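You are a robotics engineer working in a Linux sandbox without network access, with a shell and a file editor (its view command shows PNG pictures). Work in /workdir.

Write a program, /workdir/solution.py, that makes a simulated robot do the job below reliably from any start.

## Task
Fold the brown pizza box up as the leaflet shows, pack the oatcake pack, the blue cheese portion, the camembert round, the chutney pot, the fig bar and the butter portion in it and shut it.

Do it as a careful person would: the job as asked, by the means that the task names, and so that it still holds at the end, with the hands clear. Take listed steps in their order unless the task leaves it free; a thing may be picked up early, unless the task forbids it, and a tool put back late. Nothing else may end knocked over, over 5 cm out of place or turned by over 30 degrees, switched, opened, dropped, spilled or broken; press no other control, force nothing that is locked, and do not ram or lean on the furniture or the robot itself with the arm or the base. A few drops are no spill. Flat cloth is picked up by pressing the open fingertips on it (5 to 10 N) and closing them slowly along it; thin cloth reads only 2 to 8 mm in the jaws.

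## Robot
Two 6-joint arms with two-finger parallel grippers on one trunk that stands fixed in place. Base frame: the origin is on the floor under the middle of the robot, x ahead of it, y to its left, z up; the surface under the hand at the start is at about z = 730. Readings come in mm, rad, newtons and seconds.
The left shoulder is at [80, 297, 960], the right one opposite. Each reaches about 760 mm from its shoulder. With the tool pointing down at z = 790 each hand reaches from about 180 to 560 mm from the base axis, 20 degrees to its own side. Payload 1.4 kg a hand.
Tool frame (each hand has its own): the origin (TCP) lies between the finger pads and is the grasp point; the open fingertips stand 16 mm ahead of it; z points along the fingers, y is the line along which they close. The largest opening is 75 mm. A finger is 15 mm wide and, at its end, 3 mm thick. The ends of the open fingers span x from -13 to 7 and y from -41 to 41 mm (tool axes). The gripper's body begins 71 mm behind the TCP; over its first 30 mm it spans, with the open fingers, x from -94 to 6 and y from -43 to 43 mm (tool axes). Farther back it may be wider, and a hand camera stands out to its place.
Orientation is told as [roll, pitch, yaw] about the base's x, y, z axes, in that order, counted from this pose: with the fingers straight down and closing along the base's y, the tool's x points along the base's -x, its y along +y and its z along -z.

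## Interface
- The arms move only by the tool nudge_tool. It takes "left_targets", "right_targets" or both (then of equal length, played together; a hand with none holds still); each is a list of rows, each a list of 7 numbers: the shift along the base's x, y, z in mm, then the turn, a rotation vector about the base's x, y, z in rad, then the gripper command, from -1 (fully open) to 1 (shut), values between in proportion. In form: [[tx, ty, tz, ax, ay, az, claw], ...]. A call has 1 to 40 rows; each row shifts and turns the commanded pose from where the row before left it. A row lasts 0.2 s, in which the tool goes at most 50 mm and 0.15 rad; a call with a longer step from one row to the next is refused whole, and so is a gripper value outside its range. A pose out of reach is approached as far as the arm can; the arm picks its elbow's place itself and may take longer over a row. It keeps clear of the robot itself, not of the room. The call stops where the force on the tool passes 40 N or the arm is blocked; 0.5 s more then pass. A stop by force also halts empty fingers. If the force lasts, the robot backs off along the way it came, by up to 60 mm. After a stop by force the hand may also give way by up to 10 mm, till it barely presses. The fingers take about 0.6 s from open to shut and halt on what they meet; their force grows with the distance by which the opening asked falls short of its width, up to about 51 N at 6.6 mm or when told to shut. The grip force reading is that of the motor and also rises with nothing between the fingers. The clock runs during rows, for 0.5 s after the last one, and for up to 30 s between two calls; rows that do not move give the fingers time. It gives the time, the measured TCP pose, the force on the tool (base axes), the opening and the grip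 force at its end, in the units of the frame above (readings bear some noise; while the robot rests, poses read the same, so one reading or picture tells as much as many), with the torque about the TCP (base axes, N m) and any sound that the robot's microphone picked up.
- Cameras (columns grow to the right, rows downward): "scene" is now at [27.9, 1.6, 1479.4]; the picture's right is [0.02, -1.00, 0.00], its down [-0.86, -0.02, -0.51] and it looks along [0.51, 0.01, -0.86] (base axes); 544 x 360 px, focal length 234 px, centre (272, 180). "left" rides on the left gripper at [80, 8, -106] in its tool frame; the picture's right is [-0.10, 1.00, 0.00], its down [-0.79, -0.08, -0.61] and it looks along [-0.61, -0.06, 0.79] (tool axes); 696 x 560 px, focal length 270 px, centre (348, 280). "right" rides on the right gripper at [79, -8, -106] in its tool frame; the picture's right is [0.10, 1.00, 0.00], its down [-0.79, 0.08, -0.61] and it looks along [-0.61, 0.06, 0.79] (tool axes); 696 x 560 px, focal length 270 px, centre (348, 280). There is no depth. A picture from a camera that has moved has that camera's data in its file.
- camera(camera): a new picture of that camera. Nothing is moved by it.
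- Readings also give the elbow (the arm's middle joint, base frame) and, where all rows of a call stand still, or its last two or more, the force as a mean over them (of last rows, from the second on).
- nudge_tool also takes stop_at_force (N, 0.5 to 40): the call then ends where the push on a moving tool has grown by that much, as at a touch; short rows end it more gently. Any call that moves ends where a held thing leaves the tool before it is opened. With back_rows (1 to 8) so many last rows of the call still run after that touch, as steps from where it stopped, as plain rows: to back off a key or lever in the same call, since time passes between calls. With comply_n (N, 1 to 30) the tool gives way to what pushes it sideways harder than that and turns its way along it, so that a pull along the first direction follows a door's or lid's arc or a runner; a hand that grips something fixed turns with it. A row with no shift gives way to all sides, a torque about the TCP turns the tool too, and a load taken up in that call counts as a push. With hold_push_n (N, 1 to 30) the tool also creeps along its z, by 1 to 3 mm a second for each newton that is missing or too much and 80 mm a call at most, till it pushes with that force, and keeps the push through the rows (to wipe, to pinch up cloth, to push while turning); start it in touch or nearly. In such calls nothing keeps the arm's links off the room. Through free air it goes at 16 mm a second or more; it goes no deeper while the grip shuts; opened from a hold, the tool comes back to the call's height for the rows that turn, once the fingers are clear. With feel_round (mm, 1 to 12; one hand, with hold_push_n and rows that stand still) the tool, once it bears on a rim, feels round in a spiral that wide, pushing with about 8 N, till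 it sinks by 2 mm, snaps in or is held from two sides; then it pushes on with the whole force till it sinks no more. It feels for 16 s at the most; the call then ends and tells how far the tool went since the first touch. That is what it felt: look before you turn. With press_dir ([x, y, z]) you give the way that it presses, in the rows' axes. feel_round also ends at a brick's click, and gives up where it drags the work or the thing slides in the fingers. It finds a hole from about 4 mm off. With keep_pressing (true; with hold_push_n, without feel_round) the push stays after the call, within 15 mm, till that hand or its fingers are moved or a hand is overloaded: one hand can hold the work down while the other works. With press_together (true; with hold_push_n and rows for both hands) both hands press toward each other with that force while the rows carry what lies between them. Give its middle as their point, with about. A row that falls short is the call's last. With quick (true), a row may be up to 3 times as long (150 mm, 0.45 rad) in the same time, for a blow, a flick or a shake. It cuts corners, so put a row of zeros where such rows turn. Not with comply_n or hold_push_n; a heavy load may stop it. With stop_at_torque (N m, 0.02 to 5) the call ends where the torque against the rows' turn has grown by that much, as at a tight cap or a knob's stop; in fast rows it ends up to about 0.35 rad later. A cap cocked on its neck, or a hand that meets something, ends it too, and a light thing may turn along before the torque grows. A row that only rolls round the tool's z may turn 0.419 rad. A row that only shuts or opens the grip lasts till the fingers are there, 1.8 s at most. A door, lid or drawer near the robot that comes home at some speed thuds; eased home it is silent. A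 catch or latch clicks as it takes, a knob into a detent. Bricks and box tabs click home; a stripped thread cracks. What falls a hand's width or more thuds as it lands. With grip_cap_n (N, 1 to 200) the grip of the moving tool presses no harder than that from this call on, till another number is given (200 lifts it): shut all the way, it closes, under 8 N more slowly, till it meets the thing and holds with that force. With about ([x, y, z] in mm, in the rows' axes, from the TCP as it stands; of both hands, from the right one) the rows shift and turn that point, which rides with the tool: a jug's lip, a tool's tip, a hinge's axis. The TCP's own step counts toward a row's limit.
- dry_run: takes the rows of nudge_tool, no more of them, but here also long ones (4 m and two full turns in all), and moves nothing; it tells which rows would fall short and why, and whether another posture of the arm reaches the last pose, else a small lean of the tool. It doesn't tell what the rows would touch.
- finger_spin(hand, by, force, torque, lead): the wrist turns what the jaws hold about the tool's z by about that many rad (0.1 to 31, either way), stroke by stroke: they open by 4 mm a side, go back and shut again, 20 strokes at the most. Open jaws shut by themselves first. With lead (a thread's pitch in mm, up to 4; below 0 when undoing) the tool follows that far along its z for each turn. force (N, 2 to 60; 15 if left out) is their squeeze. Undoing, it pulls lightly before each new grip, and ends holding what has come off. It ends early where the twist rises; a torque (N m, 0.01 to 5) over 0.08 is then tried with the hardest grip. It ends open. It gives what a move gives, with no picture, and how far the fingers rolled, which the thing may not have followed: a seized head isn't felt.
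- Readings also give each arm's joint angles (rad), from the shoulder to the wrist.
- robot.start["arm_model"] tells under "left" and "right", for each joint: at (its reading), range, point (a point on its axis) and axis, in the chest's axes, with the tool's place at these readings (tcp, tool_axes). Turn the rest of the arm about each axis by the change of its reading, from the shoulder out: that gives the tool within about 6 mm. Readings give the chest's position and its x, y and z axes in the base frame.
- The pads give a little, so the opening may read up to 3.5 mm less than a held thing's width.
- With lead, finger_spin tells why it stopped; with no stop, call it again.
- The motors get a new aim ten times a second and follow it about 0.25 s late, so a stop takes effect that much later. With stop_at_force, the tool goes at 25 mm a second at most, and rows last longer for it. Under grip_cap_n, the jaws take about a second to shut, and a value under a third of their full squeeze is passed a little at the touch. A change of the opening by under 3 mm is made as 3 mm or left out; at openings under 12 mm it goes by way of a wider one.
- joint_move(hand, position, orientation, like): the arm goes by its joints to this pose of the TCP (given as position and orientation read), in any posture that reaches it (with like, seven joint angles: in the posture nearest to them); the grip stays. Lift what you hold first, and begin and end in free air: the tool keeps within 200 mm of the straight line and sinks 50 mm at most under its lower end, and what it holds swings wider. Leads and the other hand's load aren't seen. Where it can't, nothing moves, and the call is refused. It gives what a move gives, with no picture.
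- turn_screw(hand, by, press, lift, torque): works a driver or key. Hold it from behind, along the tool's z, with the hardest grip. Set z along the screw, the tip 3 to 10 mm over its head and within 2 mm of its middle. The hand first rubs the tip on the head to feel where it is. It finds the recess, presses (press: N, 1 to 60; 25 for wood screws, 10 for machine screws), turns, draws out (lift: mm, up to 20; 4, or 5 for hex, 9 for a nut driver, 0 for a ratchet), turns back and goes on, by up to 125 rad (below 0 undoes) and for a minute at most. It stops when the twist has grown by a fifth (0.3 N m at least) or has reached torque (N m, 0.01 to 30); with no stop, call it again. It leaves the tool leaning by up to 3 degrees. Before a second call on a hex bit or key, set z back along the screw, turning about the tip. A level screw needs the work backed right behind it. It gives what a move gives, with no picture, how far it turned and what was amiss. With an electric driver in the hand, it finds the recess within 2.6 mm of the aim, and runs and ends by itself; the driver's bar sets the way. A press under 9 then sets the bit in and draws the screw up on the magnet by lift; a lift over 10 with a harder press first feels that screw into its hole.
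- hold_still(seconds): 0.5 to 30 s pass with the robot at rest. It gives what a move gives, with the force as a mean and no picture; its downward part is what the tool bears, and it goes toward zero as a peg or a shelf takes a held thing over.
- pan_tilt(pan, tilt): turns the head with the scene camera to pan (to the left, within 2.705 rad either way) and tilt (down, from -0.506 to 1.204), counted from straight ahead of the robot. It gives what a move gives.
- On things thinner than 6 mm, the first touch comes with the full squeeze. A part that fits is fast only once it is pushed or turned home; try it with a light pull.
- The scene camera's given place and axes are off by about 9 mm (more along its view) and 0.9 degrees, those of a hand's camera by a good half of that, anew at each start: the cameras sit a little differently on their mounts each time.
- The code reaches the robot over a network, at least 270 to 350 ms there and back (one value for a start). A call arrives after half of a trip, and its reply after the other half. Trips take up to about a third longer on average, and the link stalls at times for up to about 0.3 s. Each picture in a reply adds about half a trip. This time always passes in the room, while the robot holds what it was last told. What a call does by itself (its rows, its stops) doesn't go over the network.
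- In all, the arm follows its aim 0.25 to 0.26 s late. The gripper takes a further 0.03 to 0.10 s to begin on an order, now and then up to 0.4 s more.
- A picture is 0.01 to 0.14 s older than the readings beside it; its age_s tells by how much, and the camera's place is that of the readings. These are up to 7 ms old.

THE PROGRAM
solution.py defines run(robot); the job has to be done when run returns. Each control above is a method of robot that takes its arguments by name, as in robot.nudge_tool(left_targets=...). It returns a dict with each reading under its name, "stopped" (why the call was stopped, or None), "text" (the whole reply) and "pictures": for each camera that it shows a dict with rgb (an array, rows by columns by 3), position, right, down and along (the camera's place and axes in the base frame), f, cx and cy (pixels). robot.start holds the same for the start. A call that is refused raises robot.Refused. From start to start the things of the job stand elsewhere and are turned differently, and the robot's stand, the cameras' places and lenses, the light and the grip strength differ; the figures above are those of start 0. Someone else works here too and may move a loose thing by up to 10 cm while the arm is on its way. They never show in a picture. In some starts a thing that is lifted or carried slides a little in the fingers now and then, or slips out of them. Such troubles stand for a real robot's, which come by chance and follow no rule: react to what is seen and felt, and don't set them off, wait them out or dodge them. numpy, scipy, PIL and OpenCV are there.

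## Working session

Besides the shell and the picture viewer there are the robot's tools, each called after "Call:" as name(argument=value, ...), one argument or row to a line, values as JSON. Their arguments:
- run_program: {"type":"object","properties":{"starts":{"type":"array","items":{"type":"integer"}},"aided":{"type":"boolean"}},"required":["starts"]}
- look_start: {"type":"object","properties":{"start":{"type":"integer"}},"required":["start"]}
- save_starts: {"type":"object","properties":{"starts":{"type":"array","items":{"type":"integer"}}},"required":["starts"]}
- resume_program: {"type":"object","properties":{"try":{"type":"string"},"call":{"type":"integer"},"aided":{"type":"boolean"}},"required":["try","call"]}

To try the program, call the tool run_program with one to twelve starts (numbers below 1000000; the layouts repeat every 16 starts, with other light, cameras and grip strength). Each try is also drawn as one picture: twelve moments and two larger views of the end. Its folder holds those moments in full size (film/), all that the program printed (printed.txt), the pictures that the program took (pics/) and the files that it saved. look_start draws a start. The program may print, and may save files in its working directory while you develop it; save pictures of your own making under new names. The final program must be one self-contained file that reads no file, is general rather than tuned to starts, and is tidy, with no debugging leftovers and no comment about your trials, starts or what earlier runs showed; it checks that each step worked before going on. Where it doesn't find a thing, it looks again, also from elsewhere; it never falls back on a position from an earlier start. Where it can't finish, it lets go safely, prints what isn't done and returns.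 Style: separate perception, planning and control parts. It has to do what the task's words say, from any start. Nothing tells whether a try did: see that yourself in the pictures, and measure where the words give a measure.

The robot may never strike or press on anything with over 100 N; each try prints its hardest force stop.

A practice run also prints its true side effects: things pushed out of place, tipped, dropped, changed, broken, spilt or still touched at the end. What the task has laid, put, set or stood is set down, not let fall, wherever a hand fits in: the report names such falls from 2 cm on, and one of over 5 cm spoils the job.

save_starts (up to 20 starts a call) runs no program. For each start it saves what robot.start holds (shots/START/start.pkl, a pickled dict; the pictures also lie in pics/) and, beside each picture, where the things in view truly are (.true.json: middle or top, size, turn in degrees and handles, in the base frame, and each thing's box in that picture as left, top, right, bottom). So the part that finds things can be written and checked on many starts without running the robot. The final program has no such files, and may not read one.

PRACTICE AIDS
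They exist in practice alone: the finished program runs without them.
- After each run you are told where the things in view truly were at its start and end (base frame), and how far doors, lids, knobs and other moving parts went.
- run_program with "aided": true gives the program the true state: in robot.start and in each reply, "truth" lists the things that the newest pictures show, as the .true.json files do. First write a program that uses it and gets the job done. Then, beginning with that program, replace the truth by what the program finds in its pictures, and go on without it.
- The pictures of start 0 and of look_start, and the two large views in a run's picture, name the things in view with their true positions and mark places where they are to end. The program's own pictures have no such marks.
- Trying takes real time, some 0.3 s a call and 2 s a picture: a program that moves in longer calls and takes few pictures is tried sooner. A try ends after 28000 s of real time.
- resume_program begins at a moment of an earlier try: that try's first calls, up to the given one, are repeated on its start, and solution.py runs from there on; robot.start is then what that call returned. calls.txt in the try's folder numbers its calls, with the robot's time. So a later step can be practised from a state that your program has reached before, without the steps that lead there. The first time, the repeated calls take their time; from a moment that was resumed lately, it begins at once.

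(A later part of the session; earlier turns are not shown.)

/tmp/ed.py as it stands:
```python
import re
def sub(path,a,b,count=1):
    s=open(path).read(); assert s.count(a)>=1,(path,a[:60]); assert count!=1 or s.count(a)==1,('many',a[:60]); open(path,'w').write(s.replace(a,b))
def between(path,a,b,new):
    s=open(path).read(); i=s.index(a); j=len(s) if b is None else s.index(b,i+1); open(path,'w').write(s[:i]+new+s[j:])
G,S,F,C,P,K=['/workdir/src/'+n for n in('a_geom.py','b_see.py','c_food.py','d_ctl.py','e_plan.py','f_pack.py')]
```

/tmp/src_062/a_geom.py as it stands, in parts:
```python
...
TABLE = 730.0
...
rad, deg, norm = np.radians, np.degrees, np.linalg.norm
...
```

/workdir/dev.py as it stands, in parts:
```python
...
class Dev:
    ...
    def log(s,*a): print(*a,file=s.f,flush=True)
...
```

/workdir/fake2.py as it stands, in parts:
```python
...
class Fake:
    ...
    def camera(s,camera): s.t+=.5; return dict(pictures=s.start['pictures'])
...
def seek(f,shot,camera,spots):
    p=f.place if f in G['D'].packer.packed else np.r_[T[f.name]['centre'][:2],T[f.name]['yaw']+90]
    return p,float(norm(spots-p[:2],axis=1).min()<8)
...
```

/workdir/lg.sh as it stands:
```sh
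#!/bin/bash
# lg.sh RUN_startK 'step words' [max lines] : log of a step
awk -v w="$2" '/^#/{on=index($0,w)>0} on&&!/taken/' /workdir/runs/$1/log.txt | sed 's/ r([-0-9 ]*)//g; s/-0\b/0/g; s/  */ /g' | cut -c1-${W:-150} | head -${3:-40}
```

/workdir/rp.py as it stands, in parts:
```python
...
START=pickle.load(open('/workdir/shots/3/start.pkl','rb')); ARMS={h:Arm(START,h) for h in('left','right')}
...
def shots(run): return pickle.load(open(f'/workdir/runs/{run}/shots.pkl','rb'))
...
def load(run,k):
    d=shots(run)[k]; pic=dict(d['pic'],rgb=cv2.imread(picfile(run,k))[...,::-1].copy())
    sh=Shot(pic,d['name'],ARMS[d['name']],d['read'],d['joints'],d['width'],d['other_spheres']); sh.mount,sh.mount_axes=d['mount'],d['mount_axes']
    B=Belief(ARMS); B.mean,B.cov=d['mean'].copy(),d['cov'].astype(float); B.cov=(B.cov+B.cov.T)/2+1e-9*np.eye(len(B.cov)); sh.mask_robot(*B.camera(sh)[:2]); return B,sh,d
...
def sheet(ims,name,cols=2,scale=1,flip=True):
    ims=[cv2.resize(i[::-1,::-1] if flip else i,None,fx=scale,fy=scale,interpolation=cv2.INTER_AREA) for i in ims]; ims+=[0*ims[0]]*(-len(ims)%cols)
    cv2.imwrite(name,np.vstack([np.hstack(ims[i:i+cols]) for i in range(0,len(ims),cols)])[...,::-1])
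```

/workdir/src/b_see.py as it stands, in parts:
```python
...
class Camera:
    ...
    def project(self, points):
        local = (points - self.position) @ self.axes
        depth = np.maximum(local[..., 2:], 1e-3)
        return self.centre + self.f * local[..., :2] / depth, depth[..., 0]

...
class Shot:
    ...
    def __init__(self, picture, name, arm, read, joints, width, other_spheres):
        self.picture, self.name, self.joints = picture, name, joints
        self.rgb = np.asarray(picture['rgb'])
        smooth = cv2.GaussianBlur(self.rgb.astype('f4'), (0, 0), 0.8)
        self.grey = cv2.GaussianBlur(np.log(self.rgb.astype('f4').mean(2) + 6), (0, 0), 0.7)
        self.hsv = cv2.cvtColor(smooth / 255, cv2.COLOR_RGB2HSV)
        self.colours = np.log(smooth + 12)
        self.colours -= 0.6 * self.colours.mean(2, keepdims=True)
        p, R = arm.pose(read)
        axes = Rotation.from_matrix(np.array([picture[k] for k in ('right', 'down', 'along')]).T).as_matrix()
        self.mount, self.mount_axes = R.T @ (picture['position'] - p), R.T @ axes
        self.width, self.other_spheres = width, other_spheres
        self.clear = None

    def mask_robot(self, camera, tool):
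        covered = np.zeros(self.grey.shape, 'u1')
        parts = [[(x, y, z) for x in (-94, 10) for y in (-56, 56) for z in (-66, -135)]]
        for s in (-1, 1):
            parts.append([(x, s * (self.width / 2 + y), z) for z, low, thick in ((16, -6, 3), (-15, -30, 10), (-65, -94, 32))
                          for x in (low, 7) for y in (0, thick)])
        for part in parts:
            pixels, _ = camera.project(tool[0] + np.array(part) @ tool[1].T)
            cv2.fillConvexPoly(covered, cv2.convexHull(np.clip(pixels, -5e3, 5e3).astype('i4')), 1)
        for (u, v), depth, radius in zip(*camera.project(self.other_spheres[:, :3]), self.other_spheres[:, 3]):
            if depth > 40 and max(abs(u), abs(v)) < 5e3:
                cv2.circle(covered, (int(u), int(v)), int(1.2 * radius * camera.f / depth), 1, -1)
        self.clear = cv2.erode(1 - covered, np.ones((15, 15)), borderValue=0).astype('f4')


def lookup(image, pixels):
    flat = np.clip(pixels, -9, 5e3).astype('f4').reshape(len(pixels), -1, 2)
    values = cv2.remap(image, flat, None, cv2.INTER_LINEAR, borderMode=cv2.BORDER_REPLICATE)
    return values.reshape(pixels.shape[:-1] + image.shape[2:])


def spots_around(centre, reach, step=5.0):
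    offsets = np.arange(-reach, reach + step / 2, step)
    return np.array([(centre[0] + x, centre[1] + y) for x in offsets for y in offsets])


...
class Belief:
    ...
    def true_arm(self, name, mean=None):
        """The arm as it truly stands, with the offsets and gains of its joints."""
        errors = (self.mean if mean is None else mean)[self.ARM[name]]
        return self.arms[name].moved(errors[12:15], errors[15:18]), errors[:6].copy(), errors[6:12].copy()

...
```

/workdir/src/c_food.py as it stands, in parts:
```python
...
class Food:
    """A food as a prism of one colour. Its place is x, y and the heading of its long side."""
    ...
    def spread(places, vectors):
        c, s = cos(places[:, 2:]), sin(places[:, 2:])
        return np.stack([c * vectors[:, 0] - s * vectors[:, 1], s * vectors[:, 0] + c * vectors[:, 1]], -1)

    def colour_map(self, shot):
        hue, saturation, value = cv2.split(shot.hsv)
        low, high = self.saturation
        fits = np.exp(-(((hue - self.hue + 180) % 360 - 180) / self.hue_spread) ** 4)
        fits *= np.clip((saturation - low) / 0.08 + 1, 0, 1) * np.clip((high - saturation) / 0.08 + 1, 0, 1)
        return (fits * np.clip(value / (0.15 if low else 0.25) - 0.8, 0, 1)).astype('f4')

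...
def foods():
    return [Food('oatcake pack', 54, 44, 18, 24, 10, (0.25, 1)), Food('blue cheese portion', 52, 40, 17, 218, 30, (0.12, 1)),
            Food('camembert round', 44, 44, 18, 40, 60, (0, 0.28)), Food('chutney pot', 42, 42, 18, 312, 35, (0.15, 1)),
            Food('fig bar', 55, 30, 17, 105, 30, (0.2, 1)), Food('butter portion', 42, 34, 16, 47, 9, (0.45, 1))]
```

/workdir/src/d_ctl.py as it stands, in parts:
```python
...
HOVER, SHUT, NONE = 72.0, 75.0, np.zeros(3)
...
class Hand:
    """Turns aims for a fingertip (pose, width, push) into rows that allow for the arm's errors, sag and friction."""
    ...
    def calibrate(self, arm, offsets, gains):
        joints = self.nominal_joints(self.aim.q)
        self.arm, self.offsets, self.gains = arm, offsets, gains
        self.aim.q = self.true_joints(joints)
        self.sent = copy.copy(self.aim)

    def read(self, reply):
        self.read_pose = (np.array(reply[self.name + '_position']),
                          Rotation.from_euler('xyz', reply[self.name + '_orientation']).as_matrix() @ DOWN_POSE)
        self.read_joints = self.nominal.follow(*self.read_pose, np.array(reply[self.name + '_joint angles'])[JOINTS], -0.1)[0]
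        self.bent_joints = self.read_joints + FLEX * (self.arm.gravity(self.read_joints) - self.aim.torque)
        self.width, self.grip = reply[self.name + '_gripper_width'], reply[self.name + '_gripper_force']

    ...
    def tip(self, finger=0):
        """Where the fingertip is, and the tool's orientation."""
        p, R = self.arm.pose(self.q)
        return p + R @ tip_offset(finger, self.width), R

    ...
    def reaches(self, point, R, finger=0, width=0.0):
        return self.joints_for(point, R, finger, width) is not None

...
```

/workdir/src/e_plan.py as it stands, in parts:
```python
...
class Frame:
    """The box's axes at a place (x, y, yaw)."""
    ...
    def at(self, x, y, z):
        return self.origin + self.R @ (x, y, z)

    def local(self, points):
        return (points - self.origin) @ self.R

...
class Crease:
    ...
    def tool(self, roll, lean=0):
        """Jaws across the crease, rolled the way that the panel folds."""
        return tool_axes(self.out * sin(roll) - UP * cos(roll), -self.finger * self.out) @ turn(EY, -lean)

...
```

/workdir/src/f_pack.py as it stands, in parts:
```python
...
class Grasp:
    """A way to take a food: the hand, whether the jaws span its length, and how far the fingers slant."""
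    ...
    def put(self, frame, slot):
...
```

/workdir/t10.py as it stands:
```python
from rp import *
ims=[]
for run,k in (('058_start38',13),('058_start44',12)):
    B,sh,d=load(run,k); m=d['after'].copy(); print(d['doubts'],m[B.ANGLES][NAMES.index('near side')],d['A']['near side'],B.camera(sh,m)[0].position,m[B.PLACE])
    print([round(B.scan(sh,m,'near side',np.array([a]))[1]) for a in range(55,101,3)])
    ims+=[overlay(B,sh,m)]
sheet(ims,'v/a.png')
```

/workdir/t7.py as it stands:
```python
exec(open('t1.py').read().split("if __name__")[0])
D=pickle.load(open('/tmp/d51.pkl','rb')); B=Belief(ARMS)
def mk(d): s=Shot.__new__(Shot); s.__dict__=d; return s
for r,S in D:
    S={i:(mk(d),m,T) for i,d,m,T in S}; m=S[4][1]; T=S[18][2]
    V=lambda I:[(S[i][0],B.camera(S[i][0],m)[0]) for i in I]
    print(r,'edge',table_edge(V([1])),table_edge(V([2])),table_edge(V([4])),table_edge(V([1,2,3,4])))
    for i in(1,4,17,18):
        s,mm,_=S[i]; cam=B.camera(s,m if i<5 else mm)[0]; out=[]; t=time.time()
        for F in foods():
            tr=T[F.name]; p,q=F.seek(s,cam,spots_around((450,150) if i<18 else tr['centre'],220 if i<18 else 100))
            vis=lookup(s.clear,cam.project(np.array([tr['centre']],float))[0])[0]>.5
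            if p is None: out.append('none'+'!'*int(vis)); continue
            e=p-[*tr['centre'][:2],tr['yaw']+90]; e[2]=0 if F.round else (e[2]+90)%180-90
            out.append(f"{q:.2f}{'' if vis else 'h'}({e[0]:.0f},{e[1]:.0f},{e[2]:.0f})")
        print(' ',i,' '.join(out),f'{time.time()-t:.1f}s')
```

```bash
cd /workdir; ls -t /tmp/t*.py | head -8; for f in /tmp/t12.py /tmp/t11.py /tmp/t8.py /tmp/t9.py; do echo "--- $f"; cat $f; done
```

```text
/tmp/t12.py
/tmp/t11.py
/tmp/t10.py
/tmp/t9.py
/tmp/t8.py
/tmp/t7.py
/tmp/t6.py
/tmp/t5.py
--- /tmp/t12.py
import sys; sys.path.insert(0,'/workdir')
from rp import *
import re
for s in(112,114,116,117,118,119,120,121,122,123):
    run=f'063_start{s}'; S=shots(run)
    for k,d in enumerate(S):
        if d['name']=='left' and d['width']>50 and 'ok' not in d and d['mean'][51+NAMES.index('lid')]>40:
            B,sh,d=load(run,k)
            for n,a,sd in(('back',88.5,2),('lid',92,2),('flap',89,2),('near wing',89,2),('far wing',89,2),('near back ear',89,2),('far back ear',89,2)): B.set_angle(n,a,sd)
            B.place[1]-=4; B.loosen(5,2)
            ok=B.track(sh,{},['back','near back ear','far back ear']); fr=Frame(B.place); cam=B.camera(sh)[0]
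            zs=np.arange(92,44,-1.); lines=np.array([[fr.at(x,90,z) for x in range(-82,-20,3)] for z in zs])
            g=lookup(sh.grey,cam.project(lines)[0]); prof=np.median(g,1); A=d['A']
            zt=1.5+49*sin(A['back'])+188.3*sin(A['back']+A['lid'])+1.5
            print(s,k,ok,f'z={zt:.0f}',(B.place-d['box']).round(),' '.join(f'{v:.0f}' for v in 10*(prof-prof[:8].max())[::2]),'|',zs[lower_edge(sh,cam,lines[:-10])[0]],lower_edge(sh,cam,lines[:-10])[1].round(2))
--- /tmp/t11.py
import sys; sys.path.insert(0,'/workdir')
from rp import *
ims=[]
for s in(121,112,118):
    run=f'063_start{s}'; S=shots(run); k=max(i for i,d in enumerate(S) if d['name']=='left')
    for j in(k,k+1):
        B,sh,d=load(run,j); ims.append(sh.rgb)
sheet(ims[::2]+ims[1::2],'/tmp/v.png',3,.7)
h=Hand('right',START)
for y in(-350,-400,-445,-460):
    for x in(225,238,258):
        row=[]
        for yaw in(-3,-10,-18,-26,-34):
            c=Crease('near wing',[0,0,yaw]); c.point=np.array([x,y,733.])
            row.append((max([r for r in range(30,70) if h.reaches(*c.astride(r+1,20))],default=0),int(all(h.reaches(*c.astride(r,20)) for r in(15,22,30)))))
        print(y,x,row)
--- /tmp/t8.py
import sys; sys.path.insert(0,'/workdir')
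from rp import *
from multiprocessing import Pool
def one(run):
    out=[]
    try: S=shots(run)
    except Exception: return out
    if len(glob.glob(f'/workdir/runs/{run}/pics/*.png'))<len(S): return out
    for k,d in enumerate(S):
        if k<2 or not any(d.get('foods',{}).values()): continue
        if not(k<9 or d['A']['back']>15 and d['A']['lid']<20): continue
        try: B,sh,d=load(run,k)
        except Exception as e: continue
        cam,tool=B.camera(sh)[:2]; rgb=cv2.GaussianBlur(sh.rgb.astype('f4'),(0,0),.8)
        refs=[]
        for pts in([(7,s*(sh.width/2+y),z) for s in(-1,1) for z in np.linspace(-45,-5,9) for y in(2,4,6)],[(10,y,z) for y in np.linspace(-35,35,11) for z in np.linspace(-120,-75,7)]):
            refs.append(np.median(lookup(rgb,cam.project(tool[0]+np.array(pts)@tool[1].T)[0]),0))
        off=np.clip(d['mean'][48:50]-d['box'][:2],-8,8)
        turns,shifts=panel_poses(d['box'],[d['A'][n] for n in NAMES])
        for i,f in enumerate(foods()):
            t=d['foods'].get(f.name)
            if not t or t['centre'][2]>750: continue
            p=np.r_[np.array(t['centre'][:2])+off,t['yaw']+90]
            P=np.concatenate([np.c_[p[:2]+Food.spread(p[None],f.outline*s)[0],np.full(24,t['centre'][2]+f.height/2)] for s in(.35,.6)])
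            px,dep=cam.project(P)
            if dep.min()<40 or dep.mean()>420 or lookup(sh.clear,px).mean()<.99 or hidden_by_box(P,cam.position,turns,shifts).any(): continue
            out.append((run,k,i,np.median(lookup(rgb,px),0),*refs,sh.name,dep.mean(),p,t['centre'][2]-f.height/2))
    return out
if __name__=='__main__':
    runs=[os.path.basename(r) for r in sorted(glob.glob('/workdir/runs/06[0-3]_*')+glob.glob('/workdir/runs/05[5-9]_*'))]
    R=sum(Pool(2).map(one,runs,1),[]); pickle.dump(R,open('/tmp/col.pkl','wb')); print(len(R),len({r[0] for r in R}))
--- /tmp/t9.py
import pickle,numpy as np,cv2
R=pickle.load(open('/tmp/col.pkl','rb'))
def ch(c): l=np.log(np.asarray(c)+4); return np.stack([l[...,0]-l[...,1],l[...,2]-l[...,1]],-1)
I=np.array([r[2] for r in R]); C=np.array([r[3] for r in R]); F=np.array([r[4] for r in R]); G=np.array([r[5] for r in R])
print('finger',np.percentile(F,[1,50,99],axis=0).round(),np.percentile(ch(F),[1,10,50,90,99],axis=0).round(2).T)
print('body',np.percentile(G,[1,50,99],axis=0).round(),np.percentile(ch(G),[1,10,50,90,99],axis=0).round(2).T)
cols=[(0,100,255),(255,80,0),(120,120,120),(160,0,160),(0,160,0),(0,200,220)]
im=np.full((520,1500,3),255,'u1')
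for j,ref in enumerate((np.full_like(F,50),F,G)):
    W=C/(ref/ref.mean(1,keepdims=True))
    X=ch(W)
    for i in range(6):
        x=X[I==i]; print(j,i,np.median(x,0).round(2),(np.percentile(x,95,axis=0)-np.percentile(x,5,axis=0)).round(2),end=' | ') if i in(2,3) else 0
        for a,b in x: cv2.circle(im,(int(500*j+230+a*200),int(210-b*200)),1,cols[i],-1)
    cv2.drawMarker(im,(500*j+230,210),(0,0,0)); print()
cv2.imwrite('/tmp/v.png',im)
```

```bash
cd /workdir; cat /tmp/t10.py; nproc; ls -la /tmp/col.pkl
```

```text
import pickle,numpy as np,cv2
R=pickle.load(open('/tmp/col.pkl','rb'))
I=np.array([r[2] for r in R]); C=np.array([r[3] for r in R]); F=np.array([r[4] for r in R])+4
for k in ((1,1,1),(.97,1,1.04),(.95,1,1.06)):
    ref=F*k; W=(C/(ref/ref.mean(1,keepdims=True))).astype('f4'); H=cv2.cvtColor(W[None]/255,cv2.COLOR_RGB2HSV)[0]; print(k)
    for i,h0 in enumerate((24,218,40,312,105,47)):
        h,s,v=H[I==i].T; h=(h-h0+180)%360-180+h0; ok=s>.15
        print(' ',i,len(h),'hue',np.percentile(h[ok] if i!=2 else h,[2,10,50,90,98]).round(),'sat',np.percentile(s,[2,10,50,90,98,100]).round(2),'val',np.percentile(v,[1,10,50]).round(2))
2
-rw-r--r-- 1 agent agent 429479 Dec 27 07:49 /tmp/col.pkl
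```

```bash
cd /workdir; cp -r src /tmp/src_063; python3 /tmp/t10.py | sed -n 8,14p; cat > /tmp/e1.py <<'EOF'
exec(open('/tmp/ed.py').read())
sub(S,"""        smooth = cv2.GaussianBlur(self.rgb.astype('f4'), (0, 0), 0.8)
""","""        self.smooth = cv2.GaussianBlur(self.rgb.astype('f4'), (0, 0), 0.8)
""")
sub(S,"""        self.hsv = cv2.cvtColor(smooth / 255, cv2.COLOR_RGB2HSV)
        self.colours = np.log(smooth + 12)
""","""        self.colours = np.log(self.smooth + 12)
""")
sub(S,"""        self.clear = None
""","""        self.clear = self.hsv = None
""")
sub(S,"""    def mask_robot(self, camera, tool):
        covered""","""    def mask_robot(self, camera, tool):
        \"\"\"Mark what the robot covers, and take the colour cast out by its dark grey fingers.\"\"\"
        fingers = np.array([(7, s * (self.width / 2 + y), z) for s in (-1, 1) for y in (2, 4, 6) for z in range(-45, 0, 5)])
        cast = (np.median(lookup(self.smooth, camera.project(tool[0] + fingers @ tool[1].T)[0]), 0) + 4) * (0.97, 1, 1.04)
        self.hsv = cv2.cvtColor((self.smooth * cast.mean() / cast / 255).astype('f4'), cv2.COLOR_RGB2HSV)
        covered""")
between(F,"    return [Food('oatcake pack'",None,"""    return [Food('oatcake pack', 54, 44, 18, 28, 12, (0.2, 1)), Food('blue cheese portion', 52, 40, 17, 218, 20, (0.15, 1)),
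            Food('camembert round', 44, 44, 18, 40, 999, (0, 0.22)), Food('chutney pot', 42, 42, 18, 299, 35, (0.15, 1)),
            Food('fig bar', 55, 30, 17, 111, 30, (0.2, 1)), Food('butter portion', 42, 34, 16, 50, 10, (0.4, 1))]
""")
EOF
python3 /tmp/e1.py; cat /tmp/t7.py
```

```text
(0.97, 1, 1.04)
  0 408 hue [-139.   23.   28.   34.   41.] sat [0.03 0.23 0.67 0.79 0.84 0.89] val [0.37 0.55 0.75]
  1 433 hue [214. 216. 218. 220. 223.] sat [0.22 0.34 0.54 0.63 0.68 0.83] val [0.34 0.47 0.66]
  2 414 hue [-117.   35.   84.  206.  216.] sat [0.01 0.02 0.05 0.14 0.57 0.78] val [0.37 0.63 0.84]
  3 378 hue [271. 282. 299. 320. 407.] sat [0.09 0.19 0.3  0.4  0.45 0.75] val [0.26 0.35 0.49]
  4 358 hue [ 85. 103. 111. 121. 132.] sat [0.14 0.25 0.34 0.45 0.5  0.65] val [0.28 0.38 0.51]
  5 371 hue [ 29.  47.  50.  59. 193.] sat [0.14 0.46 0.66 0.75 0.78 0.82] val [0.34 0.54 0.75]
import sys; sys.path.insert(0,'/workdir')
from rp import *
ims=[]
for run,k,name in(('063_start113',63,'camembert round'),('063_start115',56,'chutney pot')):
    B,sh,d=load(run,k); cam=B.camera(sh)[0]; f=[f for f in foods() if f.name==name][0]
    t=d['foods'][name]; print(d['n'],t and t['centre'])
    p=np.array({'camembert round':[431,74,0.],'chutney pot':[423,117,0.]}[name])
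    im=sh.rgb.copy()
    for z in(f.floor,f.floor+f.height):
        for u,v in cam.project(np.c_[p[:2]+f.outline,np.full(24,z)])[0]: cv2.circle(im,(int(u),int(v)),1,(255,0,0),-1)
    px=cam.project(np.c_[p[:2]+f.outline*.7,np.full(24,f.floor+f.height)])[0]; print(lookup(sh.hsv,px).round(2)[::4])
    ims+=[im,(np.dstack([f.colour_map(sh)*255]*2+[sh.clear*120])).astype('u1')]
sheet(ims,'/tmp/v.png',2,.75)
```

```bash
cd /workdir; cat > /tmp/t13.py <<'EOF'
import sys,os; os.environ['OMP_NUM_THREADS']='1'; sys.path.insert(0,'/workdir')
from rp import *
from multiprocessing import Pool
cv2.setNumThreads(1)
R=pickle.load(open('/tmp/col.pkl','rb'))
keys=sorted({(r[0],r[1]) for r in R if r[0][:3] in('062','063','059','061')})
def one(key):
    B,sh,d=load(*key); 
    if d.get('ok'): B.mean=d['after']
    cam=B.camera(sh)[0]; out=[]; rows={r[2]:r for r in R if r[:2]==key}
    fr=Frame(B.place); box=np.array([fr.at(*s,0)[:2] for s in spots_around((0,0),76,4)])
    for i,f in enumerate(foods()):
        t=d['foods'].get(f.name)
        if i in rows:
            p=rows[i][8]; f.floor=rows[i][9]
            inbox=abs(fr.local(np.r_[p[:2],730])[:2]).max()<95
            q=f.seek(sh,cam,box if inbox else spots_around((460,130),250) if key[1]<9 else spots_around(p,16,4))
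            out.append((*key,i,'box' if inbox else 'wide' if key[1]<9 else 'near',q[1],99 if q[0] is None else norm(q[0][:2]-p[:2])))
        if t and key[1]>9 and d['name']=='left' and d.get('ok') and d['width']>58 and abs(fr.local(np.array(t['centre']))[:2]).max()>110:
            f.floor=733; q=f.seek(sh,cam,box); out.append((*key,i,'false',q[1],0))
    return out
if __name__=='__main__':
    print(len(keys)); O=sum(Pool(2).map(one,keys,2),[]); pickle.dump(O,open('/tmp/o13.pkl','wb'))
    for kind in('wide','near','box','false'):
        for i in range(6):
            q=np.array([o[4:] for o in O if o[2]==i and o[3]==kind])
            if len(q): print(kind,i,len(q),np.percentile(q[:,0],[0,5,25,50,95,100]).round(2),'wrong',sorted(q[q[:,1]>12,0].round(2))[::-1][:6])
EOF
time python3 /tmp/t13.py
```

```text
594
wide 0 114 [0.28 0.32 0.72 0.78 0.86 0.87] wrong [np.float64(0.47), np.float64(0.39), np.float64(0.37), np.float64(0.37), np.float64(0.37), np.float64(0.37)]
wide 1 109 [0.65 0.69 0.74 0.77 0.84 0.87] wrong []
wide 2 99 [0.37 0.44 0.53 0.58 0.69 0.73] wrong [np.float64(0.69), np.float64(0.69), np.float64(0.66), np.float64(0.65), np.float64(0.65), np.float64(0.64)]
wide 3 102 [0.   0.6  0.7  0.72 0.81 0.87] wrong [np.float64(0.68), np.float64(0.03), np.float64(0.0)]
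wide 4 78 [0.64 0.67 0.72 0.77 0.82 0.82] wrong [np.float64(0.73)]
wide 5 59 [0.04 0.43 0.73 0.77 0.87 0.9 ] wrong [np.float64(0.43), np.float64(0.38), np.float64(0.21), np.float64(0.04)]
near 0 83 [0.31 0.62 0.76 0.81 0.87 0.88] wrong [np.float64(0.68), np.float64(0.68), np.float64(0.63), np.float64(0.63), np.float64(0.62), np.float64(0.62)]
near 1 88 [0.63 0.68 0.77 0.79 0.84 0.85] wrong [np.float64(0.82), np.float64(0.81), np.float64(0.79), np.float64(0.79), np.float64(0.78), np.float64(0.78)]
near 2 116 [0.32 0.5  0.58 0.62 0.74 0.77] wrong [np.float64(0.73), np.float64(0.65), np.float64(0.65), np.float64(0.64), np.float64(0.61), np.float64(0.61)]
near 3 93 [0.59 0.66 0.71 0.73 0.79 0.8 ] wrong [np.float64(0.78), np.float64(0.71), np.float64(0.7), np.float64(0.7), np.float64(0.69), np.float64(0.67)]
near 4 163 [0.5  0.59 0.69 0.75 0.82 0.83] wrong [np.float64(0.82), np.float64(0.79), np.float64(0.78), np.float64(0.76), np.float64(0.76), np.float64(0.75)]
near 5 137 [0.   0.33 0.71 0.79 0.86 0.87] wrong [np.float64(0.8), np.float64(0.68), np.float64(0.63), np.float64(0.47), np.float64(0.47), np.float64(0.43)]
box 0 145 [0.36 0.46 0.61 0.78 0.85 0.87] wrong [np.float64(0.84), np.float64(0.63), np.float64(0.61), np.float64(0.57), np.float64(0.56), np.float64(0.53)]
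box 1 173 [0.   0.45 0.75 0.81 0.87 0.87] wrong [np.float64(0.84), np.float64(0.81), np.float64(0.76), np.float64(0.59), np.float64(0.59), np.float64(0.59)]
box 2 144 [0.   0.19 0.66 0.74 0.81 0.85] wrong [np.float64(0.7), np.float64(0.64), np.float64(0.45), np.float64(0.42), np.float64(0.37), np.float64(0.37)]
box 3 127 [0.   0.   0.66 0.72 0.79 0.81] wrong [np.float64(0.74), np.float64(0.72), np.float64(0.69), np.float64(0.48), np.float64(0.4), np.float64(0.35)]
box 4 79 [0.   0.   0.72 0.76 0.82 0.83] wrong [np.float64(0.82), np.float64(0.75), np.float64(0.54), np.float64(0.52), np.float64(0.0), np.float64(0.0)]
box 5 141 [0.   0.   0.58 0.76 0.86 0.88] wrong [np.float64(0.49), np.float64(0.48), np.float64(0.48), np.float64(0.44), np.float64(0.4), np.float64(0.28)]
false 0 9 [0.31 0.33 0.38 0.39 0.43 0.43] wrong []
false 1 2 [0. 0. 0. 0. 0. 0.] wrong []
false 2 13 [0.1  0.17 0.26 0.27 0.32 0.34] wrong []
false 3 10 [0. 0. 0. 0. 0. 0.] wrong []
false 4 24 [0. 0. 0. 0. 0. 0.] wrong []
false 5 11 [0. 0. 0. 0. 0. 0.] wrong []
real	2m9.580s
user	3m58.418s
sys	0m15.899s
```

```bash
cd /workdir; cat > /tmp/t14.py <<'EOF'
import sys; sys.path.insert(0,'/workdir')
from rp import *
O=pickle.load(open('/tmp/o13.pkl','rb'))
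for o in O:
    if o[3]=='wide' and (o[5]>12 or o[4]<.5):
        d=shots(o[0])[o[1]]; print(o[0],o[1],d['name'],o[2],round(o[4],2),round(o[5]),end=' | ')
EOF
python3 /tmp/t14.py
```

```text
059_start83 6 left 3 0.68 12 | 059_start83 6 left 4 0.73 14 | 059_start85 3 left 0 0.35 420 | 059_start85 3 left 2 0.69 73 | 059_start85 4 left 0 0.37 415 | 059_start85 5 left 3 0.0 13 | 059_start93 3 left 2 0.58 76 | 059_start93 4 left 2 0.58 77 | 061_start64 5 left 0 0.28 231 | 061_start67 5 left 0 0.34 137 | 061_start67 5 left 2 0.55 72 | 061_start69 3 left 0 0.37 421 | 061_start69 3 left 2 0.46 115 | 061_start69 4 left 0 0.39 421 | 061_start71 5 left 2 0.45 113 | 061_start74 4 left 0 0.47 64 | 061_start77 3 left 2 0.45 77 | 061_start77 5 left 0 0.36 131 | 061_start77 5 left 2 0.47 72 | 061_start77 6 left 0 0.32 140 | 061_start77 7 left 0 0.46 2 | 061_start77 7 left 2 0.47 4 | 061_start77 8 left 5 0.04 21 | 062_start101 3 left 0 0.35 81 | 062_start101 3 left 2 0.69 74 | 062_start101 4 left 0 0.35 307 | 062_start101 4 left 2 0.66 73 | 062_start101 5 left 3 0.03 18 | 062_start101 7 left 2 0.61 72 | 062_start102 5 left 2 0.45 205 | 062_start102 8 left 2 0.37 101 | 062_start102 8 left 5 0.21 15 | 062_start103 5 left 2 0.43 113 | 062_start106 4 left 0 0.37 63 | 062_start96 5 left 0 0.32 67 | 062_start98 3 left 2 0.5 1 | 062_start98 4 left 2 0.42 94 | 062_start98 5 left 2 0.41 108 | 062_start99 3 left 2 0.42 77 | 062_start99 4 left 2 0.53 77 | 062_start99 5 left 0 0.37 132 | 062_start99 5 left 2 0.53 71 | 062_start99 7 right 5 0.43 36 | 063_start112 3 left 2 0.65 74 | 063_start112 4 left 2 0.61 77 | 063_start112 5 left 0 0.32 73 | 063_start113 3 left 0 0.29 130 | 063_start113 3 left 5 0.38 12 | 063_start113 4 left 0 0.29 86 | 063_start113 5 left 2 0.5 2 | 063_start115 5 left 0 0.32 138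 | 063_start115 5 left 2 0.59 72 | 063_start117 3 left 0 0.33 416 | 063_start117 3 left 2 0.65 75 | 063_start117 4 left 0 0.35 423 | 063_start117 5 left 3 0.33 0 | 063_start117 7 left 2 0.64 72 | 063_start121 4 left 2 0.5 1 | 063_start121 5 left 5 0.48 7 | 063_start123 3 left 2 0.64 77 | 
```

```bash
cd /workdir; cat > /tmp/t15.py <<'EOF'
import sys; sys.path.insert(0,'/workdir')
from rp import *
ims=[]
for run,k in eval(sys.argv[1]):
    B,sh,d=load(run,k)
    if d.get('ok'): B.mean=d['after']
    cam=B.camera(sh)[0]; im=(cv2.cvtColor(sh.hsv,cv2.COLOR_HSV2RGB)*255).clip(0,255).astype('u1'); im=np.ascontiguousarray(im[::-1,::-1])
    for i,f in enumerate(foods()):
        p,q=f.seek(sh,cam,spots_around((460,130),250))
        if p is None: continue
        px=cam.project(np.c_[p[:2]+Food.spread(p[None],f.outline)[0],np.full(24,f.floor+f.height)])[0]; px=np.array([695,559])-px
        for u,v in px: cv2.circle(im,(int(u),int(v)),1,(255,0,0),-1)
        cv2.putText(im,f'{f.name[:3]}{q:.2f}',tuple(int(v) for v in px.mean(0)+[-25,(i-2)*6]),0,.45,(0,0,0),1)
    ims.append(im)
sheet(ims,'/tmp/v.png',2,1,False)
EOF
python3 /tmp/t15.py "[('063_start117',3),('063_start112',3),('062_start101',7),('063_start115',5)]"
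```

```text
(no output)
```

View /tmp/v.png

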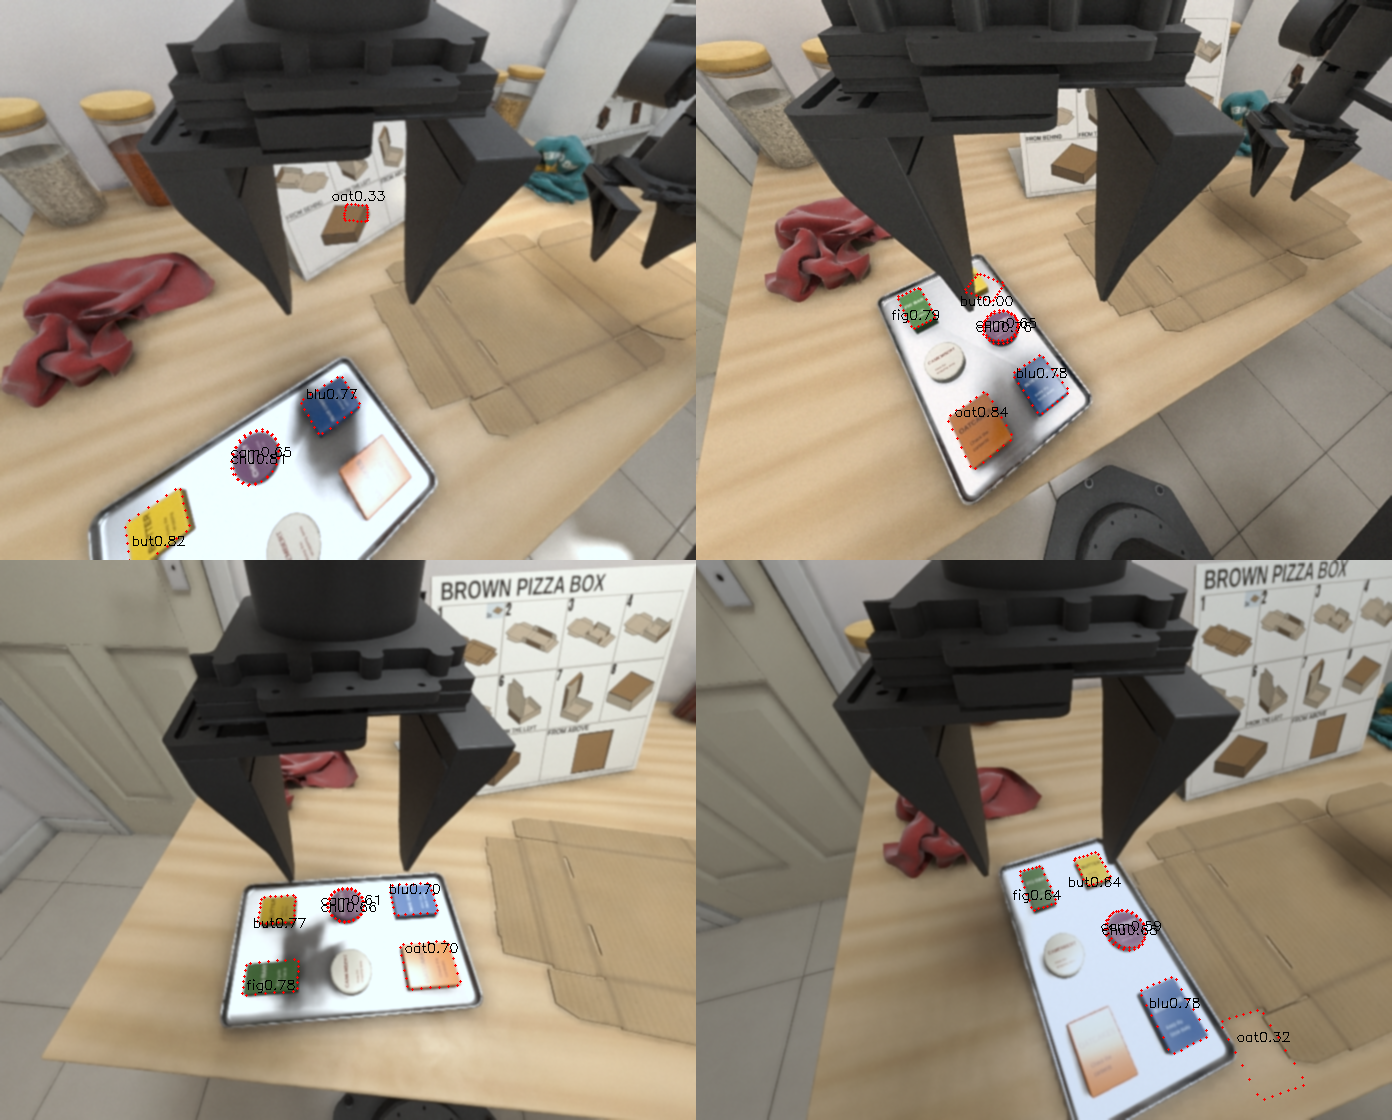

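```bash
cd /workdir; cat > /tmp/e2.py <<'EOF'
exec(open('/tmp/ed.py').read())
sub(F,"""        fits = np.exp(-(((hue - self.hue + 180) % 360 - 180) / self.hue_spread) ** 4)
""","""        fits = np.exp(-(((hue - self.hue + 180) % 360 - 180) / self.hue_spread) ** 4)
        fits = np.maximum(fits, np.clip((0.11 - saturation) / 0.05, 0, 1))    # near white, the hue tells nothing
""")
sub(F,"44, 44, 18, 40, 999, (0, 0.22))","44, 44, 18, 110, 130, (0, 0.18))")
EOF
python3 /tmp/e2.py; sed -i "s/sorted(q\[q\[:,1\]>12,0\].round(2))\[::-1\]\[:6\]/np.sort(q[q[:,1]>12,0].round(2))[::-1][:6]/" /tmp/t13.py; python3 /tmp/t13.py | grep -E '^[a-z]+ [23] '; python3 /tmp/t14.py | tr '|' '\n' | awk '$4==2' | tr '\n' '|'
```

```text
wide 2 99 [0.3  0.42 0.5  0.56 0.69 0.73] wrong [0.44 0.44 0.44 0.44 0.43 0.43]
wide 3 102 [0.01 0.6  0.7  0.72 0.81 0.87] wrong [0.68 0.04 0.01]
near 2 116 [0.31 0.49 0.56 0.61 0.73 0.75] wrong [0.66 0.65 0.65 0.64 0.59 0.59]
near 3 93 [0.59 0.66 0.71 0.73 0.79 0.8 ] wrong [0.78 0.71 0.7  0.7  0.69 0.67]
box 2 144 [0.   0.13 0.63 0.71 0.81 0.85] wrong [0.7  0.64 0.45 0.41 0.39 0.35]
box 3 127 [0.   0.   0.66 0.72 0.79 0.81] wrong [0.74 0.72 0.69 0.48 0.4  0.35]
false 2 13 [0.   0.02 0.08 0.13 0.2  0.23] wrong []
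false 3 10 [0. 0. 0. 0. 0. 0.] wrong []
 059_start85 3 left 2 0.44 98 | 059_start93 4 left 2 0.49 6 | 061_start67 5 left 2 0.5 2 | 061_start69 3 left 2 0.44 115 | 061_start71 5 left 2 0.41 118 | 061_start77 3 left 2 0.41 42 | 061_start77 5 left 2 0.44 43 | 061_start77 7 left 2 0.44 4 | 062_start102 5 left 2 0.44 205 | 062_start102 6 left 2 0.49 7 | 062_start102 8 left 2 0.3 142 | 062_start103 5 left 2 0.43 113 | 062_start98 3 left 2 0.5 1 | 062_start98 5 left 2 0.4 108 | 062_start99 3 left 2 0.42 0 | 062_start99 4 left 2 0.47 3 | 062_start99 5 left 2 0.41 3 | 063_start113 3 left 2 0.48 3 | 063_start113 4 left 2 0.48 4 | 063_start113 5 left 2 0.46 2 | 063_start115 5 left 2 0.49 2 | 063_start117 3 left 2 0.43 116 | 063_start121 4 left 2 0.5 1 |
```

```bash
cd /workdir; W=170 ./lg.sh 063_start116 "pack" 400 | grep -v '^    ' | head -70
```

```text
# pack the foods n=332 t=939 cpu=20
 > take_stock
 333 943s R(-172 -472 199) e(-3 -1 -1) f(0 0 1) w60 g0 | [453 -94 -1]
 334 946s L(-21 29 134) e(-1 -1 4) f(0 0 -2) w60 g0 | [453 -94 -1]
 335 look57 l ok 0.87/138 (447 -94 -1) err(-6 0 0) | [453 -94 -1]
 oatcake 0.31 at(378 -172 8) err(-77 -315 80)
 blue ch 0.00 at() err()
 camembe 0.00 at() err()
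 chutney 0.00 at() err()
 fig bar 0.00 at() err()
 butter 0.00 at() err()
 336 949s L(-82 227 201) e(-1 4 1) f(0 0 0) w60 g0 | [453 -94 -1]
 oatcake 0.77 at(450 143 108) err(-5 0 0)
 blue ch 0.07 at(521 146 124) err(-7 -20 16)
 camembe 0.56 at(423 224 0) err(-6 1 0)
 chutney 0.75 at(496 248 0) err(-5 1 0)
 fig bar 0.77 at(397 304 108) err(-5 0 0)
 butter 0.65 at(470 328 109) err(-4 0 1)
 338 953s L(-35 308 201) e(-3 4 1) f(0 0 1) w60 g0 | [453 -94 -1]
 blue ch 0.74 at(522 165 108) err(-6 -1 0)
 > take camembe left L1 p25
 340 962s L(-25 318 71) e(0 2 -1) f(1 0 -2) w75 g0 | [453 -94 -1]
 camembe 0.60 at(422 225 0) err(-7 2 0)
 342 964s L(-28 320 34) e(-1 2 -1) f(1 0 -3) w63 g0 | [453 -94 -1]
 343 968s L(-30 321 6) e(-3 2 -1) f(0 0 2) w43 g6 | [453 -94 -1]
 > stow camembe left L1 p25 (51 -39)
 344 971s L(-29 320 37) e(-2 1 0) f(1 0 -3) w43 g6 | [453 -94 -1]
 345 974s L(-33 321 5) e(-6 3 -2) f(1 0 -4) w43 g5 | [453 -94 -1]
 346 976s L(-21 319 77) e(6 1 1) f(-2 0 4) w53 g0 | [453 -94 -1]
 INTERRUPTED stow no room for the food ['stow:2025']
 > free_hands
 > withdraw left
 347 979s L(-36 323 112) e(-2 1 -2) f(-1 0 4) w75 g0 | [453 -94 -1]
 348 982s L(-160 462 199) e(-6 0 -1) f(1 0 4) w75 g0 | [453 -94 -1]
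# pack the foods n=348 t=982 cpu=28
 > take_stock
 349 986s L(-27 32 120) e(-7 2 -10) f(0 0 3) w60 g0 | back=28 [453 -94 -1]
 350 look61 l ok 0.89/142 (448 -93 -1) err(-5 1 0) | [453 -94 -1]
 oatcake 0.43 at(375 -29 88) err(-80 -172 -20)
 blue ch 0.00 at() err()
 camembe 0.00 at() err()
 chutney 0.00 at() err()
 fig bar 0.00 at() err()
 butter 0.00 at() err()
 351 989s L(-79 225 199) e(1 3 -1) f(0 0 0) w60 g0 | [453 -94 -1]
 oatcake 0.77 at(450 143 108) err(-5 0 0)
 blue ch 0.07 at(520 145 102) err(-8 -21 -6)
 camembe 0.54 at(420 225 0) err(-7 0 0)
 chutney 0.75 at(495 247 0) err(-6 0 0)
 fig bar 0.78 at(397 304 108) err(-5 0 0)
 butter 0.51 at(467 319 20) err(-7 -9 -88)
 353 992s L(-32 308 200) e(0 5 0) f(0 0 0) w60 g0 | [453 -94 -1]
 blue ch 0.73 at(522 166 108) err(-6 0 0)
 > take chutney left L1 p25
 355 1003s L(45 341 69) e(-2 1 -3) f(0 0 0) w75 g0 | [453 -94 -1]
 chutney 0.77 at(494 249 0) err(-7 2 0)
 357 1005s L(44 345 34) e(-2 3 -1) f(0 0 -1) w61 g0 | [453 -94 -1]
 358 1006s L(44 345 34) e(-1 2 -1) f(0 0 -1) w61 g0 | [453 -94 -1]
 359 1007s L(43 343 33) e(-2 1 -2) f(0 0 0) w61 g0 | [453 -94 -1]
 360 1011s L(46 342 7) e(1 0 0) f(-1 0 2) w42 g6 | [453 -94 -1]
 > stow chutney left L1 p25 (51 -39)
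 361 1015s L(43 343 36) e(-3 1 -1) f(1 0 -1) w42 g6 | [453 -94 -1]
 362 1016s L(43 343 36) e(-3 0 -1) f(0 0 -1) w42 g6 | [453 -94 -1]
 363 1017s L(42 342 33) e(-4 0 -4) f(0 0 1) w42 g6 | [453 -94 -1]
 364 1020s L(41 342 5) e(-5 0 -2) f(1 0 -4) w42 g7 | [453 -94 -1]
 365 1022s L(49 341 76) e(4 -1 0) f(-2 0 4) w51 g0 | [453 -94 -1]
 INTERRUPTED stow no room for the food ['stow:2025']
 > free_hands
 > withdraw left
 366 1025s L(34 342 108) e(-2 0 -4) f(-2 0 4) w75 g0 | [453 -94 -1]
```

```bash
cd /workdir; cat > /tmp/t16.py <<'EOF'
import sys; sys.path.insert(0,'/workdir')
from rp import *
B,sh,d=load('063_start116',57); B.mean=d['after']; h=Hand('left',START); h.calibrate(*B.true_arm('left'))
g=Grasp(foods()[2],h,True,25); c,tip,R=g.put(Frame(B.place),(51,-39)); print(c,[h.reaches(np.r_[tip[:2],TABLE+HOVER+z],R) for z in(0,4,8)])
EOF
python3 /tmp/t16.py; for s in 117 122; do W=170 ./lg.sh 063_start$s "pack" 900 | grep -B9 -A3 'missed the food' | grep -v '0.00 at'; done; W=170 ./lg.sh 063_start121 "pack" 900 | grep -B8 -A8 'STOP'
```

```text
1.25 [True, False, False]
 321 907s L(-56 -40 5) e(-5 2 -2) f(0 0 -2) w30 g6 | [420 -97 -1]
 322 910s L(-50 -46 76) e(1 -4 0) f(-1 2 3) w40 g0 | [417 -97 -1]
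 > take camembe left L1 p15
 323 913s L(-123 289 69) e(-3 3 -3) f(0 0 -1) w75 g0 | [417 -97 -1]
 camembe 0.55 at(290 197 0) err(-3 2 0)
 325 916s L(-124 291 32) e(-4 2 -2) f(1 0 -1) w63 g0 | [417 -97 -1]
 326 917s L(-124 291 31) e(-4 2 -3) f(0 0 1) w63 g0 | [417 -97 -1]
 327 918s L(-123 291 31) e(-3 2 -2) f(0 0 3) w63 g0 | [417 -97 -1]
 328 922s L(-122 290 3) e(-2 2 -3) f(-1 0 5) w28 g0 | [417 -97 -1]
 INTERRUPTED take missed the food ['take:1988']
 > free_hands
 > withdraw left
 329 926s L(-127 295 80) e(2 2 3) f(0 0 -1) w75 g0 | [417 -97 -1]
 329 964s R(-44 -37 78) e(6 2 2) f(-1 0 3) w64 g0 | [426 -204 -2]
 > take camembe left L1 p33
 330 967s R(-142 -360 201) e(-3 1 1) f(0 0 1) w64 g0 | [426 -204 -2]
 331 970s L(-24 297 69) e(-4 -1 -3) f(1 0 -1) w75 g0 | [426 -204 -2]
 camembe 0.63 at(403 99 0) err(-8 1 0)
 333 973s L(-28 300 34) e(-4 -1 -2) f(1 0 -2) w63 g0 | [426 -204 -2]
 334 974s L(-27 300 34) e(-3 0 -2) f(1 0 -1) w63 g0 | [426 -204 -2]
 335 975s L(-26 300 34) e(-2 0 -2) f(0 0 0) w63 g0 | [426 -204 -2]
 336 979s L(-25 300 9) e(-1 0 1) f(0 0 1) w32 g0 | [426 -204 -2]
 INTERRUPTED take missed the food ['take:1988']
 > free_hands
 > withdraw left
 337 983s L(-34 304 83) e(5 -3 6) f(0 0 0) w75 g0 | [426 -204 -2]
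 > take chutney left L1 p41
 334 955s R(-143 -375 199) e(-5 0 -1) f(1 0 3) w62 g0 | [424 -189 -1]
 335 958s L(61 274 70) e(-4 1 -2) f(1 -1 -2) w75 g0 | [424 -189 -1]
 chutney 0.68 at(484 86 0) err(-6 0 0)
 337 960s L(60 274 34) e(-4 1 -3) f(2 -1 -3) w61 g0 | [424 -189 -1]
 338 961s L(63 273 36) e(-2 0 -1) f(2 -1 -2) w61 g0 | [424 -189 -1]
 339 965s L(65 272 11) e(0 -1 2) f(-1 0 1) w41 g5 | [424 -189 -1]
 > stow chutney left L1 p41 (51 33)
 STOP 340 stopped in row 7 (left hand): the held thing left the tool; the commanded pose is now the measured one
 340 968s L(57 159 105) e(5 132 25) f(-14 -5 2) w18 g0 | [424 -189 -1]
 INTERRUPTED shoot stopped in row 7 (left hand): the held thing left the tool; ['shoot:1014', 'play:959']
 > free_hands
 > withdraw left
 341 973s L(43 174 130) e(-2 0 -8) f(-2 2 4) w75 g0 | [424 -189 -1]
 > regain left
 342 974s | [424 -189 -1]
 343 977s L(-137 557 199) e(-3 2 -1) f(0 0 2) w75 g0 | [424 -189 -1]
```

```bash
cd /workdir; for s in 117 122; do W=170 ./lg.sh 063_start$s "pack" 900 | grep -E 'camembe' ; echo; done; W=170 ./lg.sh 063_start121 "pack" 900 | grep chutney; W=170 ./lg.sh 063_start120 "pack" 900 | grep -E 'butter|INTERR'
```

```text
 camembe 0.00 at() err()
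 camembe 0.69 at(290 194 0) err(-3 -1 0)
 > take camembe left L1 p15
 camembe 0.55 at(290 197 0) err(-3 2 0)
 camembe 0.04 at(360 -121 0) err(51 -389 0)
 camembe 0.58 at(301 272 0) err(-8 4 0)
 > take camembe left L1 p15
 camembe 0.59 at(306 270 0) err(-3 2 0)
 > stow camembe left L1 p15 (0 33)
 camembe 0.79 at(416 -64 0) err(-4 3 0)

 camembe 0.00 at() err()
 camembe 0.58 at(407 96 0) err(-4 -2 0)
 > take camembe left L1 p33
 camembe 0.63 at(403 99 0) err(-8 1 0)
 camembe 0.00 at() err()
 camembe 0.39 at(304 153 0) err(-45 60 0)
 camembe 0.58 at(345 92 0) err(-4 -1 0)
 > take camembe left L1 p33
 camembe 0.64 at(342 94 0) err(-7 1 0)
 > stow camembe left L1 p33 (0 33)
 camembe 0.81 at(427 -173 0) err(-2 0 0)

 chutney 0.00 at() err()
 chutney 0.72 at(485 84 0) err(-5 -2 0)
 > take chutney left L1 p41
 chutney 0.68 at(484 86 0) err(-6 0 0)
 > stow chutney left L1 p41 (51 33)
 chutney 0.00 at() err()
 chutney 0.66 at(498 75 0) err(-4 -2 0)
 > take chutney left L1 p41
 chutney 0.73 at(495 76 0) err(-7 -1 0)
 > stow chutney left L1 p41 (51 33)
 chutney 0.73 at(472 -154 0) err(-3 0 0)
 butter 0.00 at() err()
 butter 0.76 at(361 166 55) err(-4 -1 1)
 > take butter left L1 p15
 butter 0.18 at(382 184 48) err(-20 12 -6)
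 INTERRUPTED take food not where expected ['take:1971']
 butter 0.00 at() err()
 butter 0.71 at(398 172 55) err(-4 0 1)
 > take butter left L1 p15
 butter 0.60 at(399 171 54) err(-3 -1 0)
 > stow butter left L1 p15 (-51 33)
 butter 0.55 at(366 -51 89) err(-1 -2 1)
```

```bash
cd /workdir; python3 /tmp/t12.py
```

```text
112 72 True z=63 [-4.  2. -0.] -1 -0 -0 -0 -0 -0 0 -0 -0 0 -0 -0 -1 -2 -6 -7 -7 -7 -9 -12 -14 -4 -2 -1 | 66.0 0.14
114 74 True z=221 [-3.  3. -0.] -0 -3 -5 -6 -7 -7 0 0 1 4 2 2 -0 -0 -0 2 4 -0 -1 -1 -3 -1 3 3 | 89.0 0.11
114 77 True z=59 [-2.  3.  0.] 0 -0 -0 -1 -0 -0 -0 -0 -0 -0 -0 0 -0 -0 -1 -1 -7 -9 -10 -12 -14 -8 -2 -1 | 61.0 0.19
116 88 True z=221 [-2.  1. -0.] -6 -7 -2 -0 1 1 2 6 6 5 5 6 6 6 5 4 6 5 4 2 2 3 5 5 | 61.0 0.06
116 91 True z=45 [ 0.  0. -0.] -0 -0 -0 -0 -0 -0 0 -0 -1 -1 -0 -0 -0 -0 -0 -0 -0 -0 -0 -1 -1 -1 -1 -0 | 78.0 0.05
117 75 True z=216 [-3.  3. -0.] -3 -2 -5 -1 1 3 4 4 8 8 7 8 8 8 8 6 7 8 7 3 3 5 6 7 | 57.0 0.03
117 78 True z=60 [1. 1. 0.] -0 0 -1 -1 -0 -0 -0 -0 0 -0 -0 0 0 -0 -0 -2 -6 -8 -9 -10 -12 -6 -2 -1 | 61.0 0.15
118 75 True z=79 [-0.  3.  1.] -0 0 -0 -1 -2 -5 -6 -6 -5 -5 -5 -6 -6 -6 -6 -6 -7 -7 -9 -12 -12 -4 -3 -2 | 83.0 0.12
119 72 True z=75 [-3.  1.  0.] -0 -0 -0 0 -0 -1 -1 -4 -6 -6 -6 -5 -6 -6 -6 -6 -7 -8 -9 -12 -12 -5 -3 -3 | 79.0 0.12
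120 70 True z=221 [-3.  2.  1.] 0 -0 -4 -3 -3 -2 -1 0 0 2 2 6 3 2 2 2 4 4 4 3 2 4 5 5 | 87.0 0.09
120 73 True z=81 [-2.  3.  1.] -0 -0 -0 -2 -4 -5 -5 -5 -5 -5 -5 -5 -5 -6 -6 -6 -6 -7 -9 -11 -10 -4 -3 -3 | 85.0 0.1
121 78 True z=45 [-4.  1.  0.] -0 -0 -1 -1 -1 -1 -1 -0 -1 -1 -1 -1 -1 -1 -1 -1 -1 -1 -1 -1 -2 -2 -1 -1 | 76.0 0.04
122 75 False z=223 [ -38. -103.    2.] 0 -0 -1 -1 -1 3 4 4 3 1 2 3 5 5 5 6 6 6 5 5 5 6 6 7 | 80.0 0.04
123 65 True z=221 [-4.  2. -0.] -4 -3 -3 -2 0 1 1 2 3 2 3 2 1 1 2 3 2 1 1 0 1 3 4 4 | 69.0 0.04
123 68 True z=60 [-3.  3. -0.] -0 -0 -1 -0 -0 -0 -0 -0 -0 -0 0 -0 -0 -0 -1 -6 -8 -9 -11 -13 -12 -3 -2 -1 | 62.0 0.17
```

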